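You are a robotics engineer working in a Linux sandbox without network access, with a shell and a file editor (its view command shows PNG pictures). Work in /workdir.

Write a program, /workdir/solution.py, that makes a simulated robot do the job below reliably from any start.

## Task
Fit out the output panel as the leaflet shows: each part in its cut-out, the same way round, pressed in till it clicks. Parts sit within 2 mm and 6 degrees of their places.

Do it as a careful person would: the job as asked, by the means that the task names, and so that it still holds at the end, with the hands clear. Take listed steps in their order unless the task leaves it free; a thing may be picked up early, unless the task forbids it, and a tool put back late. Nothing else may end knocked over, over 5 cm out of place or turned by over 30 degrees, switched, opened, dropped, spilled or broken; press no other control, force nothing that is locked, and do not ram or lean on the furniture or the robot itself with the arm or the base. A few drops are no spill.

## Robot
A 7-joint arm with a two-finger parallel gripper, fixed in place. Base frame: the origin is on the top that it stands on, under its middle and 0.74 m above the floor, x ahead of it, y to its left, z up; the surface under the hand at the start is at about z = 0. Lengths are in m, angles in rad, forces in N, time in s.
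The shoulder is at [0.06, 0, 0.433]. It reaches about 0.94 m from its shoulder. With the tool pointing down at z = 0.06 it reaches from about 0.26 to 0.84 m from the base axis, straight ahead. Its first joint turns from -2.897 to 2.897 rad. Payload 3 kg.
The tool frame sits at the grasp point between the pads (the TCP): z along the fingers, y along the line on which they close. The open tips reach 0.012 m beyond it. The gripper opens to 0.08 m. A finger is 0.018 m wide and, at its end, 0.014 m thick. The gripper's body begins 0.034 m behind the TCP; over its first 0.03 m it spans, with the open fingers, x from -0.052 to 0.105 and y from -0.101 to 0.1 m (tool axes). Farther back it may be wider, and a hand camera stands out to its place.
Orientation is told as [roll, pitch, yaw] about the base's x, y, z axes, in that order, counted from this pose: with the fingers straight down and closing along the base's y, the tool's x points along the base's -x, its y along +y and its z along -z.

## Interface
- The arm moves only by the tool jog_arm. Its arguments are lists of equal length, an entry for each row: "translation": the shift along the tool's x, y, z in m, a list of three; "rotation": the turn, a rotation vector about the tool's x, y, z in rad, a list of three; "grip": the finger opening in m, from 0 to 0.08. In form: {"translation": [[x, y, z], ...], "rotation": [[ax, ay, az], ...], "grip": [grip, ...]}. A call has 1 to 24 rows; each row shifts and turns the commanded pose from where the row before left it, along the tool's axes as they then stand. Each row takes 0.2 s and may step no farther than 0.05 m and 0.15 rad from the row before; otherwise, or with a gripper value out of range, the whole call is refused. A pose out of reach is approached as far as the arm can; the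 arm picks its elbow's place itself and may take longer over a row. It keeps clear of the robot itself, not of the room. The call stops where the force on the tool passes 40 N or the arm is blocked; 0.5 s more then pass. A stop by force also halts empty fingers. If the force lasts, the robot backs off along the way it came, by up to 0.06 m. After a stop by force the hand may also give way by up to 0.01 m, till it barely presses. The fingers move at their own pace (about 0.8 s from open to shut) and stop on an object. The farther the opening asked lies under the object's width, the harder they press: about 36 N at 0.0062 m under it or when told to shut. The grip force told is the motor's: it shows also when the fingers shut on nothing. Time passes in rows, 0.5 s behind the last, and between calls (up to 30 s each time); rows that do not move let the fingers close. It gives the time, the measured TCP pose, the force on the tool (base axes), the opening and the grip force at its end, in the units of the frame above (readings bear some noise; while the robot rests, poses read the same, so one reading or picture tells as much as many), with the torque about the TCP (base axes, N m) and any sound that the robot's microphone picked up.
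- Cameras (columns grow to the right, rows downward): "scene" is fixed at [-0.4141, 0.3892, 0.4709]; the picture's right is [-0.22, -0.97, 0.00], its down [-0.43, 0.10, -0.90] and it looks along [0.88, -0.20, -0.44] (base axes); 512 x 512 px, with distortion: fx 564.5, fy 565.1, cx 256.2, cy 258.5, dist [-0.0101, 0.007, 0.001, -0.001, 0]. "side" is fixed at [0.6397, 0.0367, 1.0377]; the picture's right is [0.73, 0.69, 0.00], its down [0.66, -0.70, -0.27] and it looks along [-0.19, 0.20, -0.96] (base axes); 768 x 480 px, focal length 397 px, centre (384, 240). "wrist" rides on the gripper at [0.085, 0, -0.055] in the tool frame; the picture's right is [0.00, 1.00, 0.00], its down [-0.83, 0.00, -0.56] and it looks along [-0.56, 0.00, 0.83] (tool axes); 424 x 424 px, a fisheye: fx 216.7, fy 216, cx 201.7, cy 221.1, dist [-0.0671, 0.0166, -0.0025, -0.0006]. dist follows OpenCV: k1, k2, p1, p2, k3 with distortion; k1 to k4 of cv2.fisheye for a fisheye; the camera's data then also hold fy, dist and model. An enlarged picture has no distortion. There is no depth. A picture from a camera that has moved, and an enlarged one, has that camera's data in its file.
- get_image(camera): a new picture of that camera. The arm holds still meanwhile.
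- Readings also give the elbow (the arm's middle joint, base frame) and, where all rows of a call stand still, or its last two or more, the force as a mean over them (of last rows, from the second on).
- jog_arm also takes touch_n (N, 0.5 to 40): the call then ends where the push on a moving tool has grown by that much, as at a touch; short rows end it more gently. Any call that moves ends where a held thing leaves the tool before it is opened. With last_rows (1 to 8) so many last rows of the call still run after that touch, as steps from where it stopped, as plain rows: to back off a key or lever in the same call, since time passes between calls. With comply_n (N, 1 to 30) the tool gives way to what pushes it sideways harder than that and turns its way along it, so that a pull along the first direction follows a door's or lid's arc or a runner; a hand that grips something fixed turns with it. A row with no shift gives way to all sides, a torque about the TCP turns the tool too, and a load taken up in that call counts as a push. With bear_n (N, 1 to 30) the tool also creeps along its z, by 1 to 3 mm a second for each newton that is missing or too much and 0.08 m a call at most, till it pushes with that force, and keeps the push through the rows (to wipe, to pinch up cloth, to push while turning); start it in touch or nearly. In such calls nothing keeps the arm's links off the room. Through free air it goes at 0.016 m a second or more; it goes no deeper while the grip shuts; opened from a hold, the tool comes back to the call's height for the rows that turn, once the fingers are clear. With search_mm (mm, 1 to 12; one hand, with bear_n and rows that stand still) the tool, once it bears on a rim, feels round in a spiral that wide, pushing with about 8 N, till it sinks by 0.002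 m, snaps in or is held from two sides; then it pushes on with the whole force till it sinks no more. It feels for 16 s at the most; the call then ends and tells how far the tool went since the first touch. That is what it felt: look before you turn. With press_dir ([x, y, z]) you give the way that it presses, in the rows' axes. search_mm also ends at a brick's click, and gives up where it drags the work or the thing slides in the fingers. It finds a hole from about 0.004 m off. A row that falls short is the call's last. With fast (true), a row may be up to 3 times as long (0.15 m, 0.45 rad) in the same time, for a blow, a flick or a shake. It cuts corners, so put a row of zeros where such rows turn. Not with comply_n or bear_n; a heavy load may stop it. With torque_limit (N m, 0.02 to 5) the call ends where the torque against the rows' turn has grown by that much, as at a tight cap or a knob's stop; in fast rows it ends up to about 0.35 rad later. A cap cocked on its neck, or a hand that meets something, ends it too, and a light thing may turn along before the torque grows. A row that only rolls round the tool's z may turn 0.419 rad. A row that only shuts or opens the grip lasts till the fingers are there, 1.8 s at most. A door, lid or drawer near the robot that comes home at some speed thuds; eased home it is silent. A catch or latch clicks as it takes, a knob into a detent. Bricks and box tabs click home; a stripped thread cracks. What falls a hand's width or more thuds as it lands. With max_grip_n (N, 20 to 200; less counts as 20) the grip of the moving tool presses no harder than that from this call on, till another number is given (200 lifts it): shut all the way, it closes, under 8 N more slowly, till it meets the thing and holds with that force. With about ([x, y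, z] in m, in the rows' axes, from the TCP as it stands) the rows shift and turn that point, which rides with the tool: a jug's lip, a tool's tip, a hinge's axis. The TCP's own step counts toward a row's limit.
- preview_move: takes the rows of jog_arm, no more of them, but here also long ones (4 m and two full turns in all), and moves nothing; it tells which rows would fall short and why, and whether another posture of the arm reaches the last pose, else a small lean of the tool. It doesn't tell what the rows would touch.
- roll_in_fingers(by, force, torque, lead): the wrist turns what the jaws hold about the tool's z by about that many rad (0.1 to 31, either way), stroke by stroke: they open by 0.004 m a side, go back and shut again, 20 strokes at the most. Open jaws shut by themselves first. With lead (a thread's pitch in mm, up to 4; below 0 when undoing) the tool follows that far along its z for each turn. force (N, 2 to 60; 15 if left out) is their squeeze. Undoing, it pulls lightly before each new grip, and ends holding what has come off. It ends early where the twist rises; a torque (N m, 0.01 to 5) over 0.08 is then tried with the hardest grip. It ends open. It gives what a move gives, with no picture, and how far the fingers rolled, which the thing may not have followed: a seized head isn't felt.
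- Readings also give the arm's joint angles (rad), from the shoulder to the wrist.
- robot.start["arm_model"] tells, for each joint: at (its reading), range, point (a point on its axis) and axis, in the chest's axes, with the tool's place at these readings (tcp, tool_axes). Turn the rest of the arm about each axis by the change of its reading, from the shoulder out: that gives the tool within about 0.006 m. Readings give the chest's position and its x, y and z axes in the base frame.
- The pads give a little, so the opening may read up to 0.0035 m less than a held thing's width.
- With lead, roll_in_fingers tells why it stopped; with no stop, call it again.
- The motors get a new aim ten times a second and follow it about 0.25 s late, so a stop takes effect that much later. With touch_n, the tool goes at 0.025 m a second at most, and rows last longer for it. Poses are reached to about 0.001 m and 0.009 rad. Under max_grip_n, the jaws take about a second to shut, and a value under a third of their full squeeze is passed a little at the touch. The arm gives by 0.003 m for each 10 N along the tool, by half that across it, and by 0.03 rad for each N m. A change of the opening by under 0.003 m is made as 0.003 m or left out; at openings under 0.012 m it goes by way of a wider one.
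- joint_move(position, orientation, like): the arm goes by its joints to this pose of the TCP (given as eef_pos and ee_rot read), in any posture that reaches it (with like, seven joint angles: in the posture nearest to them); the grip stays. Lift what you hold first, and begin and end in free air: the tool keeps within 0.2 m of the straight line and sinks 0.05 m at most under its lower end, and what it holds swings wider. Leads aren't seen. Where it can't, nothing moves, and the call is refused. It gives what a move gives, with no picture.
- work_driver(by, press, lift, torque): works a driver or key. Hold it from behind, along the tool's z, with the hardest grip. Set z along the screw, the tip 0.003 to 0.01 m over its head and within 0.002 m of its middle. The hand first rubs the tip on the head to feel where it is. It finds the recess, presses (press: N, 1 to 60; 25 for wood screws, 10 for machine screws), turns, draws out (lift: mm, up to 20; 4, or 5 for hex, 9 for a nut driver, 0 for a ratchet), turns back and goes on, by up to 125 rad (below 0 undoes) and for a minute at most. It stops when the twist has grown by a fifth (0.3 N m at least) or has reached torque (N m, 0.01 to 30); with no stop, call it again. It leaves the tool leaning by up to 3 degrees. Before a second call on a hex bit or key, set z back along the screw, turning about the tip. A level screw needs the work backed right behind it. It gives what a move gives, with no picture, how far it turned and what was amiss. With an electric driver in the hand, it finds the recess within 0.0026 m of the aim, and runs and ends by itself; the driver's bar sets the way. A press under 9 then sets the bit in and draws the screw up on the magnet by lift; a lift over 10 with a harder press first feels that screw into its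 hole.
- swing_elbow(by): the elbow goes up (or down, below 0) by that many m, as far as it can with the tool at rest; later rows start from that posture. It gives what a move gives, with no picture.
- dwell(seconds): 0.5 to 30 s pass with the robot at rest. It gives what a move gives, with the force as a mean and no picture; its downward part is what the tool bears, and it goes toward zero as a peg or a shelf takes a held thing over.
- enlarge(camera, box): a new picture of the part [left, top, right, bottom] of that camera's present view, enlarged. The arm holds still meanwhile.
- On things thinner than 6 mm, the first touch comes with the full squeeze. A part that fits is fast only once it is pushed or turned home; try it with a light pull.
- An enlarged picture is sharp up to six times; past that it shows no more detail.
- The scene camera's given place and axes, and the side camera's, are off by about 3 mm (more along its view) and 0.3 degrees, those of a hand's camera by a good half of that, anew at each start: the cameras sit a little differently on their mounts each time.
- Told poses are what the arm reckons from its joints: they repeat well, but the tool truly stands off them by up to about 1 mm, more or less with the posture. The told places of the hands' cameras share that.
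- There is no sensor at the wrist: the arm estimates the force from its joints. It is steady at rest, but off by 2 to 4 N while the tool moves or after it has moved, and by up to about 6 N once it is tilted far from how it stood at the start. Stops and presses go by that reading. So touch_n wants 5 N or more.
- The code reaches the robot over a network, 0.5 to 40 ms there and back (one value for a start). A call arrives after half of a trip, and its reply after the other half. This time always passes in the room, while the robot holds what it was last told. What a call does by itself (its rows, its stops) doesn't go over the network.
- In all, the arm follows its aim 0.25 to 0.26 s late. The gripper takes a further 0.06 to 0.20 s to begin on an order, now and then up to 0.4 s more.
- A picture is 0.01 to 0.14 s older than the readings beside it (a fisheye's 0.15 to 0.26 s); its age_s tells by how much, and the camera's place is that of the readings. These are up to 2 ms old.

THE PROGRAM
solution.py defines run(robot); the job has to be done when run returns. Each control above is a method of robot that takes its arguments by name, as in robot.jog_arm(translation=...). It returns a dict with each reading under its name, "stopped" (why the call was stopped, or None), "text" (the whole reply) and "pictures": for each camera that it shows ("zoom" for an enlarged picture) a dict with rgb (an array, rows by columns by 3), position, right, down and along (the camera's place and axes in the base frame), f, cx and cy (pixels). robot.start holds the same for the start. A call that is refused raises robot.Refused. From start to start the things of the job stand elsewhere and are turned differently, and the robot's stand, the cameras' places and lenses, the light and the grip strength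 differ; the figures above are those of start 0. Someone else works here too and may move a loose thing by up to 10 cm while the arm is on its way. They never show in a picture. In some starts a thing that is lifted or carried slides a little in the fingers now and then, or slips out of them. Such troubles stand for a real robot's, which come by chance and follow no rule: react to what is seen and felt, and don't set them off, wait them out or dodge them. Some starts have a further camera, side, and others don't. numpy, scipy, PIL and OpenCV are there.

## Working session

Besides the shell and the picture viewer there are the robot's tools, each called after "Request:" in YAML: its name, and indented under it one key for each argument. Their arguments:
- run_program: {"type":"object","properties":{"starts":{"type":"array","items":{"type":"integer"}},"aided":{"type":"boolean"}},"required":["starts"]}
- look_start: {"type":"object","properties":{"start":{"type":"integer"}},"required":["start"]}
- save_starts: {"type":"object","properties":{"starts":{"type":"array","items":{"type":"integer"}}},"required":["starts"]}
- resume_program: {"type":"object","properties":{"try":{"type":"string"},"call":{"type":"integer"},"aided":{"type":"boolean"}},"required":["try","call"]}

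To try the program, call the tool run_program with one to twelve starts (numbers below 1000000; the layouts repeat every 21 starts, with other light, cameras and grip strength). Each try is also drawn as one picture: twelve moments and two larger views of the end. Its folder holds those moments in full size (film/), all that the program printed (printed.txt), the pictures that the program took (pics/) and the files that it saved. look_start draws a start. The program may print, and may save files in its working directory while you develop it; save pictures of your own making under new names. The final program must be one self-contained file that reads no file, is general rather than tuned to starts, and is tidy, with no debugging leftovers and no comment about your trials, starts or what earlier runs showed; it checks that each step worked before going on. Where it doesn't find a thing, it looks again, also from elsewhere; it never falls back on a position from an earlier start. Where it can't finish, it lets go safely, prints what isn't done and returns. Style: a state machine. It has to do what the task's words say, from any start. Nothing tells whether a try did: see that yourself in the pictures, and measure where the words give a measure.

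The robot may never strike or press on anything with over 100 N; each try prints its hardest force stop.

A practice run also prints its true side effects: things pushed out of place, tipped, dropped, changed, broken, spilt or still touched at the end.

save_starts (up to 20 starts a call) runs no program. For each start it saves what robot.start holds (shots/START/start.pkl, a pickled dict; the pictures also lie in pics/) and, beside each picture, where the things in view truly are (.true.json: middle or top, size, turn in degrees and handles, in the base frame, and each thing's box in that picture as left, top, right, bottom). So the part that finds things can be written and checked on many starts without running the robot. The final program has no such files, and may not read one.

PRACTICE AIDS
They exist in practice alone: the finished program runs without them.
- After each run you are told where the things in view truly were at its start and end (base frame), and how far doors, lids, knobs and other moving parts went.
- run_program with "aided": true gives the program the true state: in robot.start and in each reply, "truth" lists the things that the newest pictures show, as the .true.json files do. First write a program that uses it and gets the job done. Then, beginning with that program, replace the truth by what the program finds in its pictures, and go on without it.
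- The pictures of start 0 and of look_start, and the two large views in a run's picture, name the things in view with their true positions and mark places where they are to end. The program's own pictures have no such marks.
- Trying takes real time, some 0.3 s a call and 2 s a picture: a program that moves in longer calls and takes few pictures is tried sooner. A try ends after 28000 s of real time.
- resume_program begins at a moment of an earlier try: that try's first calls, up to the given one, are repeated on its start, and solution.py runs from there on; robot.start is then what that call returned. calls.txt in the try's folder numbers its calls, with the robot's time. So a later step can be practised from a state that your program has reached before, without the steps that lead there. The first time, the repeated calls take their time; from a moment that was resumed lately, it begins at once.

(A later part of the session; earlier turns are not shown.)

View /workdir/v/m.png

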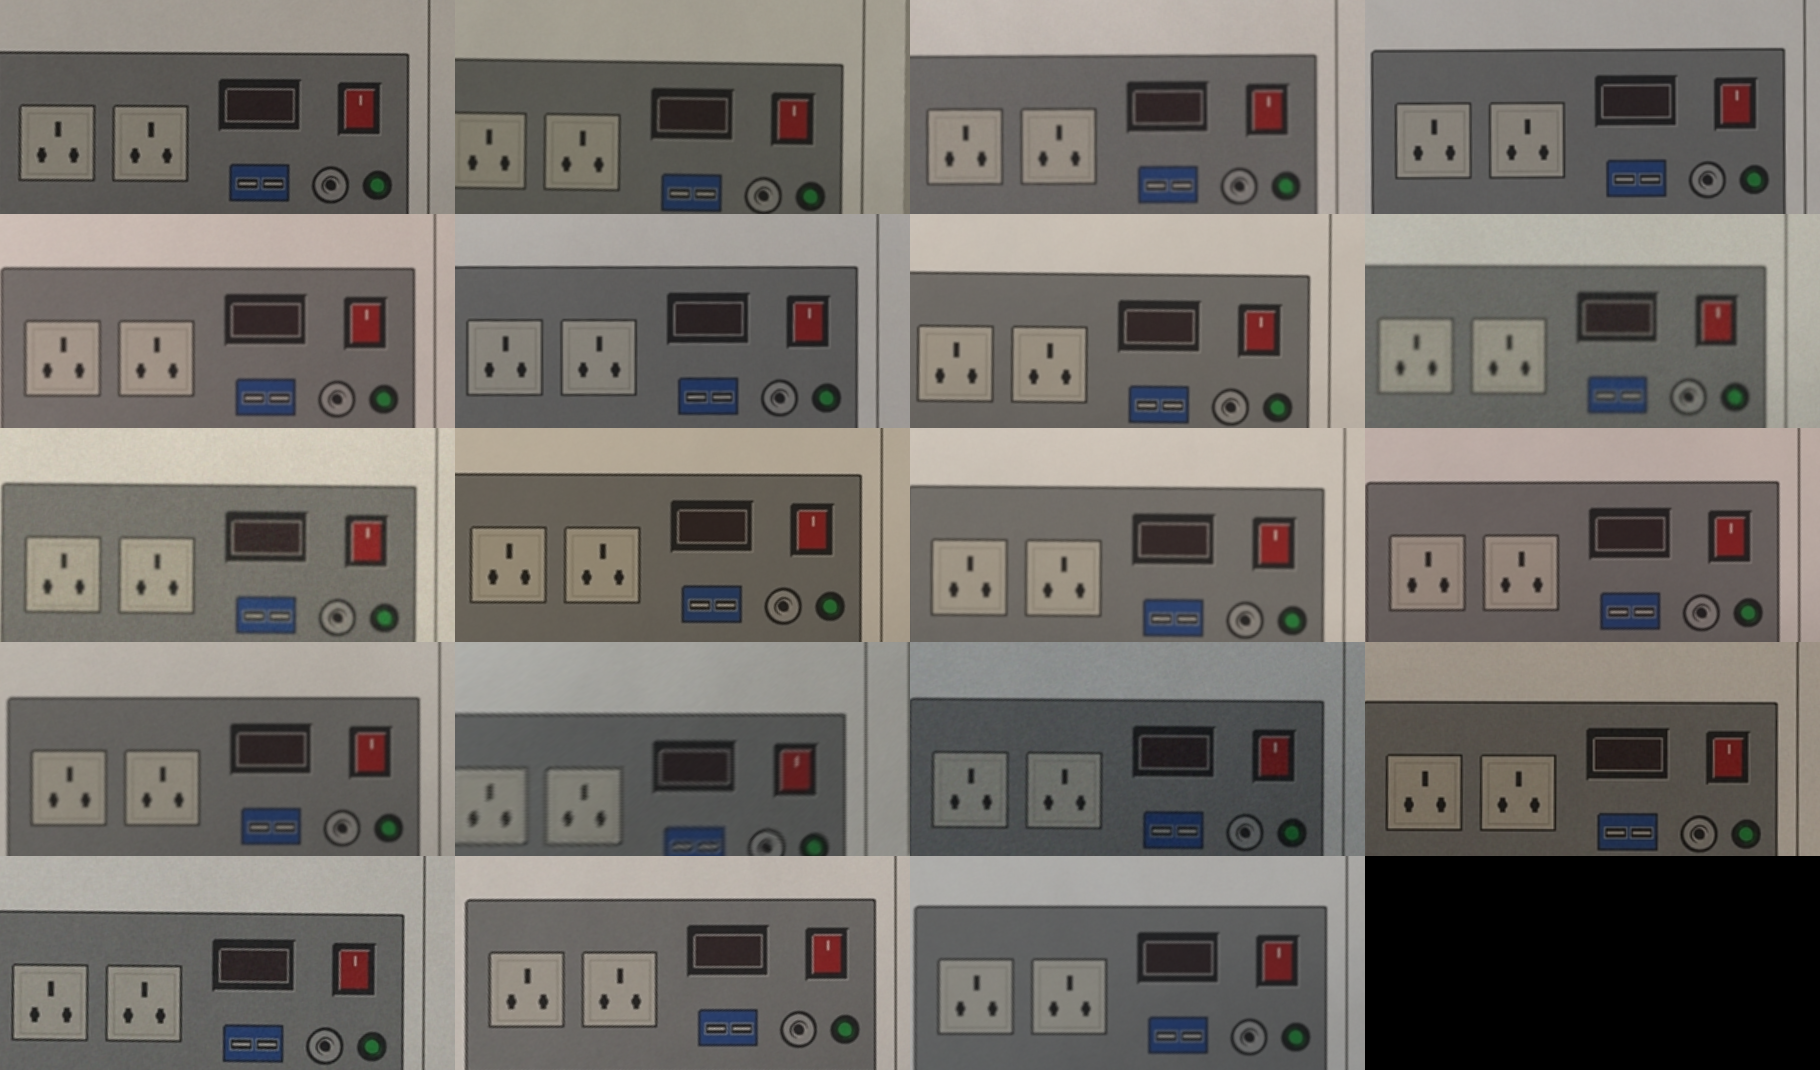

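```bash
cd /workdir; ls; wc -l src/*.py dev/*.py; cat src/00_head.py src/10_geometry.py src/15_shapes.py
```

```text
dev
mont.py
old
pics
runs
shots
solution.py
src
start0
v
   16 src/00_head.py
   87 src/10_geometry.py
  214 src/15_shapes.py
  114 src/20_things.py
  114 src/30_kinematics.py
  231 src/40_vision.py
   60 src/50_bench.py
  179 src/60_arm.py
   70 dev/fitfix.py
   81 dev/fitparts.py
   34 dev/lib.py
   26 dev/ortho.py
   19 dev/rec.py
   15 dev/show.py
   11 dev/t1.py
   27 dev/t2.py
   12 dev/t3.py
   21 dev/t4.py
    9 dev/t5.py
    5 dev/t6.py
   14 dev/t7.py
   12 dev/t8.py
    9 dev/t9.py
   34 dev/x2.py
   59 dev/xlib.py
 1473 total
"""Fits out the output panel: finds the spilled parts, stands each one up, sets it into its
cut-out in the leaflet's order and presses it home.

Lengths are in m unless a name or a table says mm.  Poses are 4 x 4 matrices.
"""
from dataclasses import dataclass, field
from functools import cached_property
from itertools import islice, product

import cv2
import numpy as np
from scipy.spatial.transform import Rotation

MM = 1e-3
DEG = np.pi / 180
X, Y, Z = np.eye(3)
# ---------------------------------------------------------------------------------------------
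# Poses
# ---------------------------------------------------------------------------------------------

def turn(vector):
    """Rotation matrix (or matrices) of a rotation vector."""
    vector = np.array(vector, float)
    return Rotation.from_rotvec(vector.reshape(-1, 3)).as_matrix().reshape(vector.shape + (3,))


def turn_vector(matrix):
    return Rotation.from_matrix(matrix).as_rotvec()


def about_y(angle):
    c, s, one, zero = np.cos(angle), np.sin(angle), np.ones_like(angle), np.zeros_like(angle)
    return np.stack([c, zero, s, zero, one, zero, -s, zero, c], -1).reshape(np.shape(angle) + (3, 3))


def about_z(angle):
    c, s, one, zero = np.cos(angle), np.sin(angle), np.ones_like(angle), np.zeros_like(angle)
    return np.stack([c, -s, zero, s, c, zero, zero, zero, one], -1).reshape(np.shape(angle) + (3, 3))


def make_pose(rotation=np.eye(3), position=(0, 0, 0)):
    rotation, position = np.asarray(rotation, float), np.asarray(position, float)
    pose = np.zeros(np.broadcast_shapes(rotation.shape[:-2], position.shape[:-1]) + (4, 4))
    pose[..., :3, :3], pose[..., :3, 3], pose[..., 3, 3] = rotation, position, 1
    return pose


def shift(position):
    return make_pose(position=position)


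def raised(pose, height):
    return shift(np.multiply.outer(height, Z)) @ pose


def invert(pose):
    back = np.swapaxes(pose[..., :3, :3], -1, -2)
    return make_pose(back, -(back @ pose[..., :3, 3:])[..., 0])


def carry(pose, points):
    """Points given in the frame of a pose, expressed in the frame that the pose is given in."""
    points = np.asarray(points, float)
    if pose.ndim == 2:
        return points @ pose[:3, :3].T + pose[:3, 3]
    offset = pose[..., :3, 3] if points.ndim == 1 else pose[..., None, :3, 3]
    return points @ np.swapaxes(pose[..., :3, :3], -1, -2) + offset


def nudge(pose, step, pivot):
    """The pose shifted by step[:3] and turned by step[3:] about a point, in the outer frame."""
    rotation = turn(step[..., 3:])
    return make_pose(rotation, pivot + step[..., :3] - (rotation @ pivot[..., None])[..., 0]) @ pose


def length(vector):
    return np.linalg.norm(vector, axis=-1)


def unit(vector):
    vector = np.asarray(vector, float)
    return vector / np.maximum(length(vector), 1e-12)[..., None]


def angle_between(a, b):
    return np.arccos(np.clip(np.sum(unit(a) * unit(b), -1), -1, 1))


def pose_gap(a, b):
    """Distance and angle between two poses."""
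    return length(a[:3, 3] - b[:3, 3]), length(turn_vector(a[:3, :3].T @ b[:3, :3]))


def sphere_points(count):
    index = np.arange(count) + 0.5
    height, azimuth = 1 - 2 * index / count, index * np.pi * (1 + 5 ** 0.5)
    radius = np.sqrt(1 - height ** 2)
    return np.c_[radius * np.cos(azimuth), radius * np.sin(azimuth), height]


def grid(*axes):
    """Every combination of the values on the axes, one to a row."""
    return np.stack(np.meshgrid(*axes, indexing='ij'), -1).reshape(-1, len(axes))
# ---------------------------------------------------------------------------------------------
# Shapes for seeing, boxes for keeping clear
# ---------------------------------------------------------------------------------------------

def rectangle(width, depth, z, x=0.0, y=0.0):
    """Corners in m, counter-clockwise, from measures in mm; z may hold one height per corner."""
    corners = np.array([[-1, -1], [1, -1], [1, 1], [-1, 1]]) * [width / 2, depth / 2] + [x, y]
    return np.c_[corners, np.broadcast_to(z, 4)] * MM


def circle(diameter, z, x=0.0, y=0.0, sides=24):
    """Corners in m, counter-clockwise, from measures in mm."""
    a = np.arange(sides) * 2 * np.pi / sides
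    return np.c_[x + diameter / 2 * np.cos(a), y + diameter / 2 * np.sin(a), np.full(sides, z)] * MM


def outline(size, z, inset=0.0, x=0.0, y=0.0):
    """A circle for a size of one number, a rectangle for one of two."""
    return (circle if len(size) == 1 else rectangle)(*(s - 2 * inset for s in size), z, x, y)


def ring_normal(ring):
    return unit(np.cross(ring[1] - ring[0], ring[2] - ring[1]))


@dataclass
class Edges:
    """Straight edges with the normals of the two faces that meet in each.

    An edge shows as an outline where just one face is turned to the camera; a crease also shows
    where both are.
    """
    start: np.ndarray
    end: np.ndarray
    face_a: np.ndarray
    face_b: np.ndarray
    crease: np.ndarray

    @staticmethod
    def join(items):
        return Edges(*(np.concatenate([getattr(e, name) for e in items])
                       for name in ('start', 'end', 'face_a', 'face_b', 'crease')))

    @staticmethod
    def loop(ring, face_a, face_b, crease):
        return Edges(ring, np.roll(ring, -1, 0), np.broadcast_to(face_a, ring.shape),
                     np.broadcast_to(face_b, ring.shape), np.full(len(ring), crease))

    @staticmethod
    def printed(ring):
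        """The border of a flat mark on a face."""
        return Edges.loop(ring, ring_normal(ring), ring_normal(ring), True)

    @staticmethod
    def opening(ring, depth):
        """The upper and lower rim of a cut-out in a level sheet."""
        wall = unit(np.cross(Z, np.roll(ring, -1, 0) - ring))
        return Edges.join([Edges.loop(ring, Z, wall, False),
                           Edges.loop(ring - depth * Z, -Z, wall, False)])


class Block:
    """A convex solid through a stack of rings, all of one material."""

    def __init__(self, material, *rings):
        self.material = material
        rings = np.array(rings)
        self.corners = rings.reshape(-1, 3)
        low, high = rings[:-1], rings[1:]
        sides = unit(np.cross(np.roll(high, -1, 1) - low, high - np.roll(low, -1, 1)))
        bottom, top = -ring_normal(rings[0]), ring_normal(rings[-1])
        self.normals = np.vstack([bottom, sides.reshape(-1, 3), top])
        self.offsets = (self.normals @ self.corners.T).max(1)
        bands = [bottom, *sides, top]
        edges = [Edges.loop(ring, bands[i], bands[i + 1], False) for i, ring in enumerate(rings)]
        edges += [Edges(a, b, side, np.roll(side, 1, 0), np.zeros(len(a), bool))
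                  for a, b, side in zip(low, high, sides)]
        self.edges = Edges.join(edges)
        self.edges.crease = angle_between(self.edges.face_a, self.edges.face_b) > 58 * DEG

    def cast(self, origin, directions, inset=0.0):
        """Ray parameter at which rays enter the block (inf for a miss), and the face entered."""
        slope = self.normals @ directions.T
        slope[np.abs(slope) < 1e-12] = 1e-12
        t = (self.offsets - inset - origin @ self.normals.T).reshape(-1, len(self.offsets)).T / slope
        entering = np.where(slope < 0, t, -np.inf)
        enter, leave = entering.max(0), np.where(slope > 0, t, np.inf).min(0)
        return np.where((enter < leave) & (leave > 0), enter, np.inf), entering.argmax(0)


def box_block(material, x, y, z):
    """A block from its ranges along the three axes, in mm."""
    size, middle = (x[1] - x[0], y[1] - y[0]), ((x[0] + x[1]) / 2, (y[0] + y[1]) / 2)
    return Block(material, rectangle(*size, z[0], *middle), rectangle(*size, z[1], *middle))


class Shape:
    """Blocks with flat marks on them: what a thing looks like, in its own frame."""

    def __init__(self, blocks, marks=(), edges=None, spacing=1.2 * MM):
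        self.blocks, self.marks = blocks, marks
        self.corners = np.vstack([b.corners for b in blocks])
        self.middle = (self.corners.min(0) + self.corners.max(0)) / 2
        self.radius = length(self.corners - self.middle).max()
        if edges is None:
            edges = [b.edges for b in blocks] + [Edges.printed(ring) for _, ring in marks]
        self.edges = Edges.join(edges)
        spans = self.edges.end - self.edges.start
        counts = np.round(length(spans) / spacing).astype(int)
        self.sample_edge = np.repeat(np.arange(len(counts)), counts)
        share = np.concatenate([(np.arange(n) + 0.5) / max(n, 1) for n in counts])
        self.samples = self.edges.start[self.sample_edge] + spans[self.sample_edge] * share[:, None]
        self.tangents = unit(spans[self.sample_edge])

    def cast(self, origin, directions):
        """Distance to the first hit along unit rays, the material there and the normal there."""
        depth = np.full(len(directions), np.inf)
        material = np.full(len(directions), UNKNOWN)
        normal = np.zeros((len(directions), 3))
        near = np.flatnonzero(length(np.cross(self.middle - origin, directions)) < self.radius)
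        origins = origin if origin.ndim == 1 else origin[near]
        for block in self.blocks:
            t, face = block.cast(origins, directions[near])
            nearer = t < depth[near]
            hit = near[nearer]
            depth[hit], material[hit], normal[hit] = t[nearer], block.material, block.normals[face[nearer]]
        points = origin + directions * np.minimum(depth, 10)[:, None]
        for mark, ring in self.marks:
            up = ring_normal(ring)
            level = np.flatnonzero(np.abs((points - ring[0]) @ up) < 0.5 * MM)
            inward = np.cross(up, np.roll(ring, -1, 0) - ring)
            material[level[(points[level] @ inward.T > np.sum(ring * inward, 1)).all(1)]] = mark
        return depth, material, normal

    def hides(self, eye, points, slack=0.3 * MM):
        """Which points the shape hides from an eye, all in the shape's frame."""
        rays, distance = unit(points - eye), length(points - eye)
        hidden = np.zeros(len(points), bool)
        near = np.flatnonzero(length(np.cross(self.middle - eye, rays)) < self.radius)
        for block in self.blocks if len(near) else ():
            hidden[near] |= block.cast(eye, rays[near], 0.05 * MM)[0] < distance[near] - slack
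        return hidden

    def visible_samples(self, eye):
        """Indices of the edge samples that an eye sees, in the shape's frame."""
        sight = unit(eye - self.samples)
        facing_a = np.sum(self.edges.face_a[self.sample_edge] * sight, 1)
        facing_b = np.sum(self.edges.face_b[self.sample_edge] * sight, 1)
        border = (facing_a > 0) != (facing_b > 0)
        crease = self.edges.crease[self.sample_edge] & (np.minimum(facing_a, facing_b) > 0.15)
        index = np.flatnonzero((border | crease) & (np.abs(np.sum(self.tangents * sight, 1)) < 0.95))
        return index[~self.hides(eye, self.samples[index])]


@dataclass
class Boxes:
    """Oriented boxes: poses (... x k x 4 x 4) and half sizes (k x 3)."""
    poses: np.ndarray
    halves: np.ndarray

    @staticmethod
    def of(*ranges):
        """Boxes along the axes, each from its three ranges in mm."""
        ranges = np.array(ranges, float) * MM
        return Boxes(shift(ranges.mean(2)), np.abs(ranges[..., 1] - ranges[..., 0]) / 2)

    @staticmethod
    def around(blocks):
        return Boxes.of(*(np.c_[b.corners.min(0), b.corners.max(0)] / MM for b in blocks))

    @staticmethod
    def join(items):
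        return Boxes(np.concatenate([b.poses for b in items], -3), np.vstack([b.halves for b in items]))

    def at(self, pose):
        return Boxes(pose[..., None, :, :] @ self.poses, self.halves)

    def only(self, which):
        return Boxes(self.poses[..., which, :, :], self.halves[which])

    def grown(self, by):
        return Boxes(self.poses, self.halves + by)

    def as_screen(self):
        """The boxes as a shape that only blocks the view."""
        rings = [(carry(pose, rectangle(2 * x, 2 * y, -z)), carry(pose, rectangle(2 * x, 2 * y, z)))
                 for pose, (x, y, z) in zip(self.poses, self.halves / MM)]
        return Shape([Block(UNKNOWN, *pair) for pair in rings], spacing=10.0)


def clearance(movers, fixed, cap=0.02):
    """For each of n sets of moving boxes, its least gap to the fixed ones (up to `cap`)."""
    back = invert(fixed.poses)
    middles = np.einsum('fij,nkj->nkfi', back[:, :3], movers.poses[..., :, 3], optimize=True)
    outside = length(np.maximum(np.abs(middles) - fixed.halves, 0))
    n, k, f = np.nonzero(outside < length(movers.halves)[:, None] + cap)
    axes, offset = back[f, :3, :3] @ movers.poses[n, k, :3, :3], middles[n, k, f]
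    a, b, size = fixed.halves[f], movers.halves[k], np.abs(axes)
    gap = np.full(len(n), -np.inf)
    for apart in (np.abs(offset) - a - np.einsum('pij,pj->pi', size, b),
                  np.abs(np.einsum('pij,pi->pj', axes, offset)) - b - np.einsum('pij,pi->pj', size, a)):
        gap = np.maximum(gap, length(np.maximum(apart, 0)) + np.minimum(apart.max(1), 0))
    near = np.flatnonzero(gap < cap)
    axes, size, offset, a, b = axes[near], size[near], offset[near], a[near], b[near]
    for i, j, k in ((0, 1, 2), (1, 2, 0), (2, 0, 1)):
        reach = (a[:, j, None] * size[:, k] + a[:, k, None] * size[:, j]
                 + np.roll(b, -1, 1) * np.roll(size[:, i], -2, 1)
                 + np.roll(b, -2, 1) * np.roll(size[:, i], -1, 1))
        apart = np.abs(offset[:, k, None] * axes[:, j] - offset[:, j, None] * axes[:, k]) - reach
        norm = np.sqrt(np.maximum(1 - axes[:, i] ** 2, 0))
        gap[near] = np.maximum(gap[near], np.where(norm > 0.02, apart / np.maximum(norm, 0.02), -1).max(1))
    least = np.full(len(movers.poses), cap)
    np.minimum.at(least, n, gap)
    return least
```

```bash
cd /workdir; cat src/20_things.py src/30_kinematics.py
```

```text
# ---------------------------------------------------------------------------------------------
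# The parts and the bench.  A part's frame lies in the middle of its foot with z through its face;
# fitted, it has the pallet's axes: x from the outlets to the switch, y towards the leaflet.
# ---------------------------------------------------------------------------------------------

BLACK, WHITE, RED, BLUE, GREEN, METAL, DISPLAY, TABLE, PALLET, TRAY, PANEL, UNKNOWN = range(12)
PART_MATERIALS = 7
CHAMFER, CHAMFER_HEIGHT = 1.5, 3.0      # mm, at the foot of every part
PANEL_TOP = 48.0                        # mm


class Kind:
    """A type of part: a black body under a flange, both round or both square.  Measures in mm.

    `turns` is the number of ways in which it fits its cut-out; where it matters which, `cue` is
    the material of the marks that tell.  `press_gap` is the opening at which the fingertips bear
    on the flange and spare what stands on it.
    """

    def __init__(self, name, body, neck, flange, face, material, tops=(), marks=(),
                 turns=1, cue=None, press_gap=0.0):
        self.name, self.body, self.neck, self.flange, self.face = name, body, neck, flange, face
        self.turns, self.cue, self.press_gap = turns, cue, press_gap
        self.round = len(body) == 1
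        trunk = Block(BLACK, outline(body, 0, CHAMFER), outline(body, CHAMFER_HEIGHT), outline(body, neck))
        collar = Block(material, outline(flange, neck, 0.5), outline(flange, neck + 0.5),
                       outline(flange, face - 0.5), outline(flange, face, 0.5))
        self.shape = Shape([trunk, collar, *tops], marks)
        self.boxes = Boxes.around(self.shape.blocks)
        self.height = self.shape.corners[:, 2].max() / MM


OUTLET = Kind('mains outlet', (40, 40), 24, (46, 46), 28, WHITE, turns=4, cue=BLACK,
              marks=[(BLACK, rectangle(3, 9, 28, 0, 9)),
                     (BLACK, circle(5.8, 28, -10, -7, 12)), (BLACK, circle(5.8, 28, 10, -7, 12))])
METER = Kind('volt meter', (45, 26), 22.5, (50, 31), 25.7, BLACK, turns=2, cue=WHITE,
             marks=[(DISPLAY, rectangle(42, 20, 25.7)),
                    (WHITE, np.array([[14.5, -6.9, 25.7], [16.1, -6.9, 25.7], [13.3, 1.3, 25.7], [11.6, 1.3, 25.7]]) * MM),
                    (WHITE, np.array([[14.7, -6.9, 25.7], [16.3, -6.9, 25.7], [19.2, 1.3, 25.7], [17.5, 1.3, 25.7]]) * MM)])
MODULE = Kind('charging module', (31, 17), 26, (36, 22), 29.3, BLUE, turns=2,
              marks=[(METAL, rectangle(13.7, 6.4, 29.3, x)) for x in (-7.5, 7.5)])
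ROCKER = Kind('rocker switch', (22, 28), 24, (26, 32), 27, BLACK, turns=2, cue=WHITE, press_gap=21,
              tops=[Block(RED, rectangle(18, 12, 27, 0, -6), rectangle(18, 12, (33, 33, 29, 29), 0, -6)),
                    Block(RED, rectangle(18, 12, 27, 0, 6), rectangle(18, 12, 29, 0, 6))],
              marks=[(WHITE, rectangle(1.6, 6, 29, 0, 6.6))])
LAMP = Kind('pilot lamp', (13,), 24, (17,), 27, GREEN,
            tops=[Block(GREEN, circle(13.3, 27), circle(13.25, 30.3), circle(11, 33.2), circle(6, 34))])
BREAKER = Kind('reset breaker', (16,), 28, (22,), 32, METAL, press_gap=13,
               tops=[Block(BLACK, circle(9.5, 32), circle(9.5, 38.3), circle(8.1, 39))])


@dataclass(frozen=True)
class Slot:
    """A cut-out, its place on the pallet in mm and the kind of part that belongs in it."""
    kind: Kind
    x: float
    y: float

    def rim(self, grown=0.0):
        return outline(self.kind.body, PANEL_TOP, -0.25 - grown, self.x, self.y)

    @property
    def seat(self):
        """The pose of the fitted part on the pallet."""
        return shift(np.array([self.x, self.y, PANEL_TOP - self.kind.neck]) * MM)


SLOTS = [Slot(OUTLET, -90, -2), Slot(OUTLET, -32, -2), Slot(METER, 36, 22), Slot(MODULE, 36, -26),
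         Slot(ROCKER, 98, 20), Slot(LAMP, 109, -27), Slot(BREAKER, 80, -27)]    # the leaflet's order

POCKETS = [rectangle(42, 42, 22, -250, 45), rectangle(42, 42, 22, -250, -45), rectangle(47, 28, 22, 225, 55),
           rectangle(33, 19, 22, 225, -5), rectangle(18, 18, 22, 225, -60), rectangle(24, 30, 22, 290, 55),
           rectangle(15, 15, 22, 292, -45)]
TABLE_TOP = box_block(TABLE, (-680, 680), (-390, 390), (-200, 0))
PALLET_BLOCKS = [box_block(PALLET, (-340, 340), (-120, 120), (0, 14)),
                 box_block(TRAY, (-290, -210), (-85, 85), (14, 22)),
                 box_block(TRAY, (190, 322), (-90, 90), (14, 22)),
                 box_block(TRAY, (-140, 140), (-66, 66), (14, 45))]
SHEET = box_block(PANEL, (-128, 128), (-54, 54), (44, PANEL_TOP))
FIXTURE = Shape([TABLE_TOP, *PALLET_BLOCKS, SHEET],
                marks=[(PALLET, ring) for ring in POCKETS] + [(UNKNOWN, slot.rim(1)) for slot in SLOTS],
                edges=[block.edges for block in (*PALLET_BLOCKS, SHEET)], spacing=6 * MM)
CUT_OUTS = Shape([SHEET], edges=[Edges.opening(slot.rim(), 2 * MM) for slot in SLOTS], spacing=1.5 * MM)
FIXTURE_BOXES = Boxes.join([Boxes.around([*PALLET_BLOCKS, SHEET]),
                            Boxes.of(((-1500, 1500), (-1500, 1500), (-200, 0)),     # table
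                                     ((-1500, 1500), (380, 600), (0, 1500)),        # wall behind
                                     ((660, 900), (-1500, 1500), (0, 1500)))])      # wall beside

# The leaflet's frame lies in the middle of its lower edge; the board leans back over its foot.
LEAFLET_LEAN = make_pose(turn(60 * DEG * X), 5 * MM * Z)
LEAFLET_FACE = carry(LEAFLET_LEAN, rectangle(420, 300, 0, 0, 150))
LEAFLET = Shape([Block(UNKNOWN, rectangle(420, 192, 0, 0, 96), LEAFLET_FACE)],
                edges=[Edges.printed(LEAFLET_FACE + 0.3 * MM * Z)], spacing=6 * MM)
LEAFLET_BOXES = Boxes.join([Boxes.of(((-213, 213), (-5, 304), (-10, 3))).at(LEAFLET_LEAN),
                            Boxes.of(((-213, 213), (0, 196), (0, 5)))])


def ground_map():
    """Heights of the table, the pallet and what is fixed to it, on a 1 mm raster."""
    heights = np.zeros((800, 1400), np.float32)
    for ring in [block.corners[4:] for block in (*PALLET_BLOCKS, SHEET)] + [p - 8 * MM * Z for p in POCKETS]:
        corners = np.round(ring[:, :2] / MM + (700, 400)).astype(np.int32)
        cv2.fillConvexPoly(heights, corners, float(ring[0, 2]))
    return heights


GROUND = ground_map()
LOW_GROUND = cv2.erode(GROUND, np.ones((5, 5)))


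def ground_height(points, heights=GROUND):
    """Height of the ground under points in the pallet's frame."""
    return heights[np.clip(points[..., 1] / MM + 400.5, 0, 799).astype(int),
                   np.clip(points[..., 0] / MM + 700.5, 0, 1399).astype(int)]
# ---------------------------------------------------------------------------------------------
# The arm's kinematics and bulk
# ---------------------------------------------------------------------------------------------

SHOULDER = np.array([0.06, 0, 0.433])
UPPER_ARM = np.array([0.0825, 0, 0.316])
FOREARM = np.array([-0.0825, 0, 0.384])
WRIST_TO_TOOL = np.array([-0.088, 0, 0.207])
JOINT_RANGE = np.array([[-2.862, 2.862], [-1.727, 1.727], [-2.862, 2.862], [0.105, 3.036],
                        [-2.862, 2.862], [-0.575, 3.124], [-3.647, 2.076]])
TOOL_DOWN = np.diag([-1.0, 1, -1])
CAMERA_SLANT = 0.5975
CAMERA_IN_TOOL = make_pose(about_y(-CAMERA_SLANT) @ about_z(np.pi / 2), [0.0847, -0.0007, -0.0549])
FULL_OPENING = 0.08
FINGERTIP = 0.012

HAND_BOXES = Boxes.join([
    Boxes.of(((-20, 20), (-104, 104), (-104, -34)),       # body
             ((-53, -20), (-17, 17), (-94, -43)),         # box at the back
             ((-46, 46), (-46, 46), (-156, -98)),         # flange
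             ((-27, 27), (-112, 112), (-146, -98)),       # grip and cable
             ((20, 90), (-6, 6), (-104, -72))),           # camera stalk
    Boxes.of(((-14, 14), (-14, 14), (-27, 1))).at(CAMERA_IN_TOOL)])
HOUSING_BOXES = Boxes.of(((-132, -44), (-46, 46), (-82, 51)), ((-60, 48), (-56, 56), (-50, 50)))
FOREARM_BOXES = Boxes.of(((-50, 50), (20, 130), (-170, 52)), ((-58, 58), (-58, 110), (-400, -170)),
                         ((20, 145), (-115, 115), (-445, -325)))
STAND_BOXES = Boxes.of(((-200, 150), (-130, 220), (69, 100)),         # plate
                       ((-115, 115), (-115, 115), (0, 70)),           # pedestal
                       ((-100, 133), (-90, 90), (100, 240)),          # foot of the arm
                       ((-10, 130), (-70, 70), (240, 360)),           # first link
                       ((-45, 165), (-105, 105), (360, 500)),         # shoulder
                       ((-205, -115), (125, 215), (100, 125)),        # foot of the post
                       ((-186, -134), (144, 196), (125, 1200)))       # post


def finger_boxes(opening):
    """Both fingers at an opening, in the tool's frame."""
    g = opening / MM / 2
    parts = [((-6.5, 6.5), (g, g + 14), (0, 12)), ((-9, 9), (g, g + 14), (-7, 9.5)),
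             ((-9.5, 9.5), (g + 5, g + 21), (-16, -7)), ((-10.5, 10.5), (g + 10, g + 26), (-34, -16))]
    return Boxes.of(*parts, *[(x, (-y[1], -y[0]), z) for x, y, z in parts])


def link_poses(joints):
    """Poses of the forearm (at the wrist), the wrist housing and the tool."""
    q = np.moveaxis(np.asarray(joints, float), -1, 0)
    upper = about_z(q[0]) @ about_y(q[1]) @ about_z(q[2])
    lower = upper @ about_y(q[3])
    wrist = SHOULDER + upper @ UPPER_ARM + lower @ FOREARM
    forearm = lower @ about_z(q[4])
    housing = forearm @ about_y(q[5])
    tool = make_pose(housing @ about_z(q[6]), wrist + housing @ WRIST_TO_TOOL)
    return make_pose(forearm, wrist), make_pose(housing, wrist), tool


def tool_pose(joints):
    return link_poses(joints)[2]


def arm_boxes(joints):
    forearm, housing, _ = link_poses(joints)
    return Boxes.join([FOREARM_BOXES.at(forearm), HOUSING_BOXES.at(housing)])


def postures(tools, margin=0.1, spare=3 * MM):
    """All postures (n x m x 7) for n tool poses, over a sweep of the last joint; NaN where none.

    The joints keep `margin` from their stops, and the arm stays `spare` short of full stretch.
    """
    rotation, position = tools[:, None, :3, :3], tools[:, None, :3, 3]
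    to_shoulder = ((SHOULDER - position)[..., None, :] @ rotation)[..., 0, :]
    sweep = np.r_[np.arange(-12, 13) * 0.1, np.arange(1.4, 4.95, 0.2)]
    q7 = -np.arctan2(to_shoulder[..., 1], to_shoulder[..., 0]) + sweep
    q7 = (q7 - JOINT_RANGE[6].mean() + np.pi) % (2 * np.pi) - np.pi + JOINT_RANGE[6].mean()
    housing = rotation @ about_z(-q7)
    back = ((SHOULDER - position)[..., None, :] @ housing)[..., 0, :] + WRIST_TO_TOOL
    a, b = length(UPPER_ARM), length(FOREARM)
    span = np.where(length(back) < a + b - spare, length(back), np.nan)
    with np.errstate(invalid='ignore'):
        q4 = np.arccos((span ** 2 - a * a - b * b) / (2 * a * b)) + angle_between(UPPER_ARM, FOREARM)
        seen = -about_y(-q4) @ UPPER_ARM - FOREARM
        lean = np.arcsin(-back[..., 1] / seen[..., 0])
    found = []
    for q5 in (lean, np.where(lean > 0, np.pi, -np.pi) - lean):
        q6 = np.arctan2(np.cos(q5) * seen[..., 0], seen[..., 2]) - np.arctan2(back[..., 0], back[..., 2])
        q6 = (q6 + np.pi / 2) % (2 * np.pi) - np.pi / 2
        upper = housing @ about_y(-q6) @ about_z(-q5) @ about_y(-q4)
        sign = np.where(upper[..., 2, 0] > 0, -1.0, 1.0)
        q1 = np.arctan2(sign * upper[..., 1, 2], sign * upper[..., 0, 2])
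        q2 = sign * np.arccos(np.clip(upper[..., 2, 2], -1, 1))
        q3 = np.arctan2(sign * upper[..., 2, 1], -sign * upper[..., 2, 0])
        found.append(np.stack([q1, q2, q3, q4, q5, q6, q7], -1))
    found = np.concatenate(found, 1)
    inside = ((found > JOINT_RANGE[:, 0] + margin) & (found < JOINT_RANGE[:, 1] - margin)).all(-1)
    return np.where(inside[..., None], found, np.nan)


def awkwardness(joints):
    """How far a posture is from elbow up with every joint well inside its range."""
    room = np.minimum(joints - JOINT_RANGE[:, 0], JOINT_RANGE[:, 1] - joints)
    return (0.6 * joints[..., 2] ** 2 + 0.15 * joints[..., 4] ** 2
            + 3 * np.sum(np.maximum(0.4 - room, 0) ** 2, -1))


def best_postures(tools, near=None):
    """For each tool pose the easiest posture, or that closest to `near`, and its cost (or inf)."""
    options = postures(tools)
    cost = awkwardness(options)
    if near is not None:
        cost = cost + 4 * np.sum((options - np.reshape(near, (-1, 1, 7))) ** 2, -1)
    cost = np.nan_to_num(cost, nan=np.inf)
    best = cost.argmin(1)
    rows = np.arange(len(tools))
    return np.nan_to_num(options[rows, best]), cost[rows, best]
```

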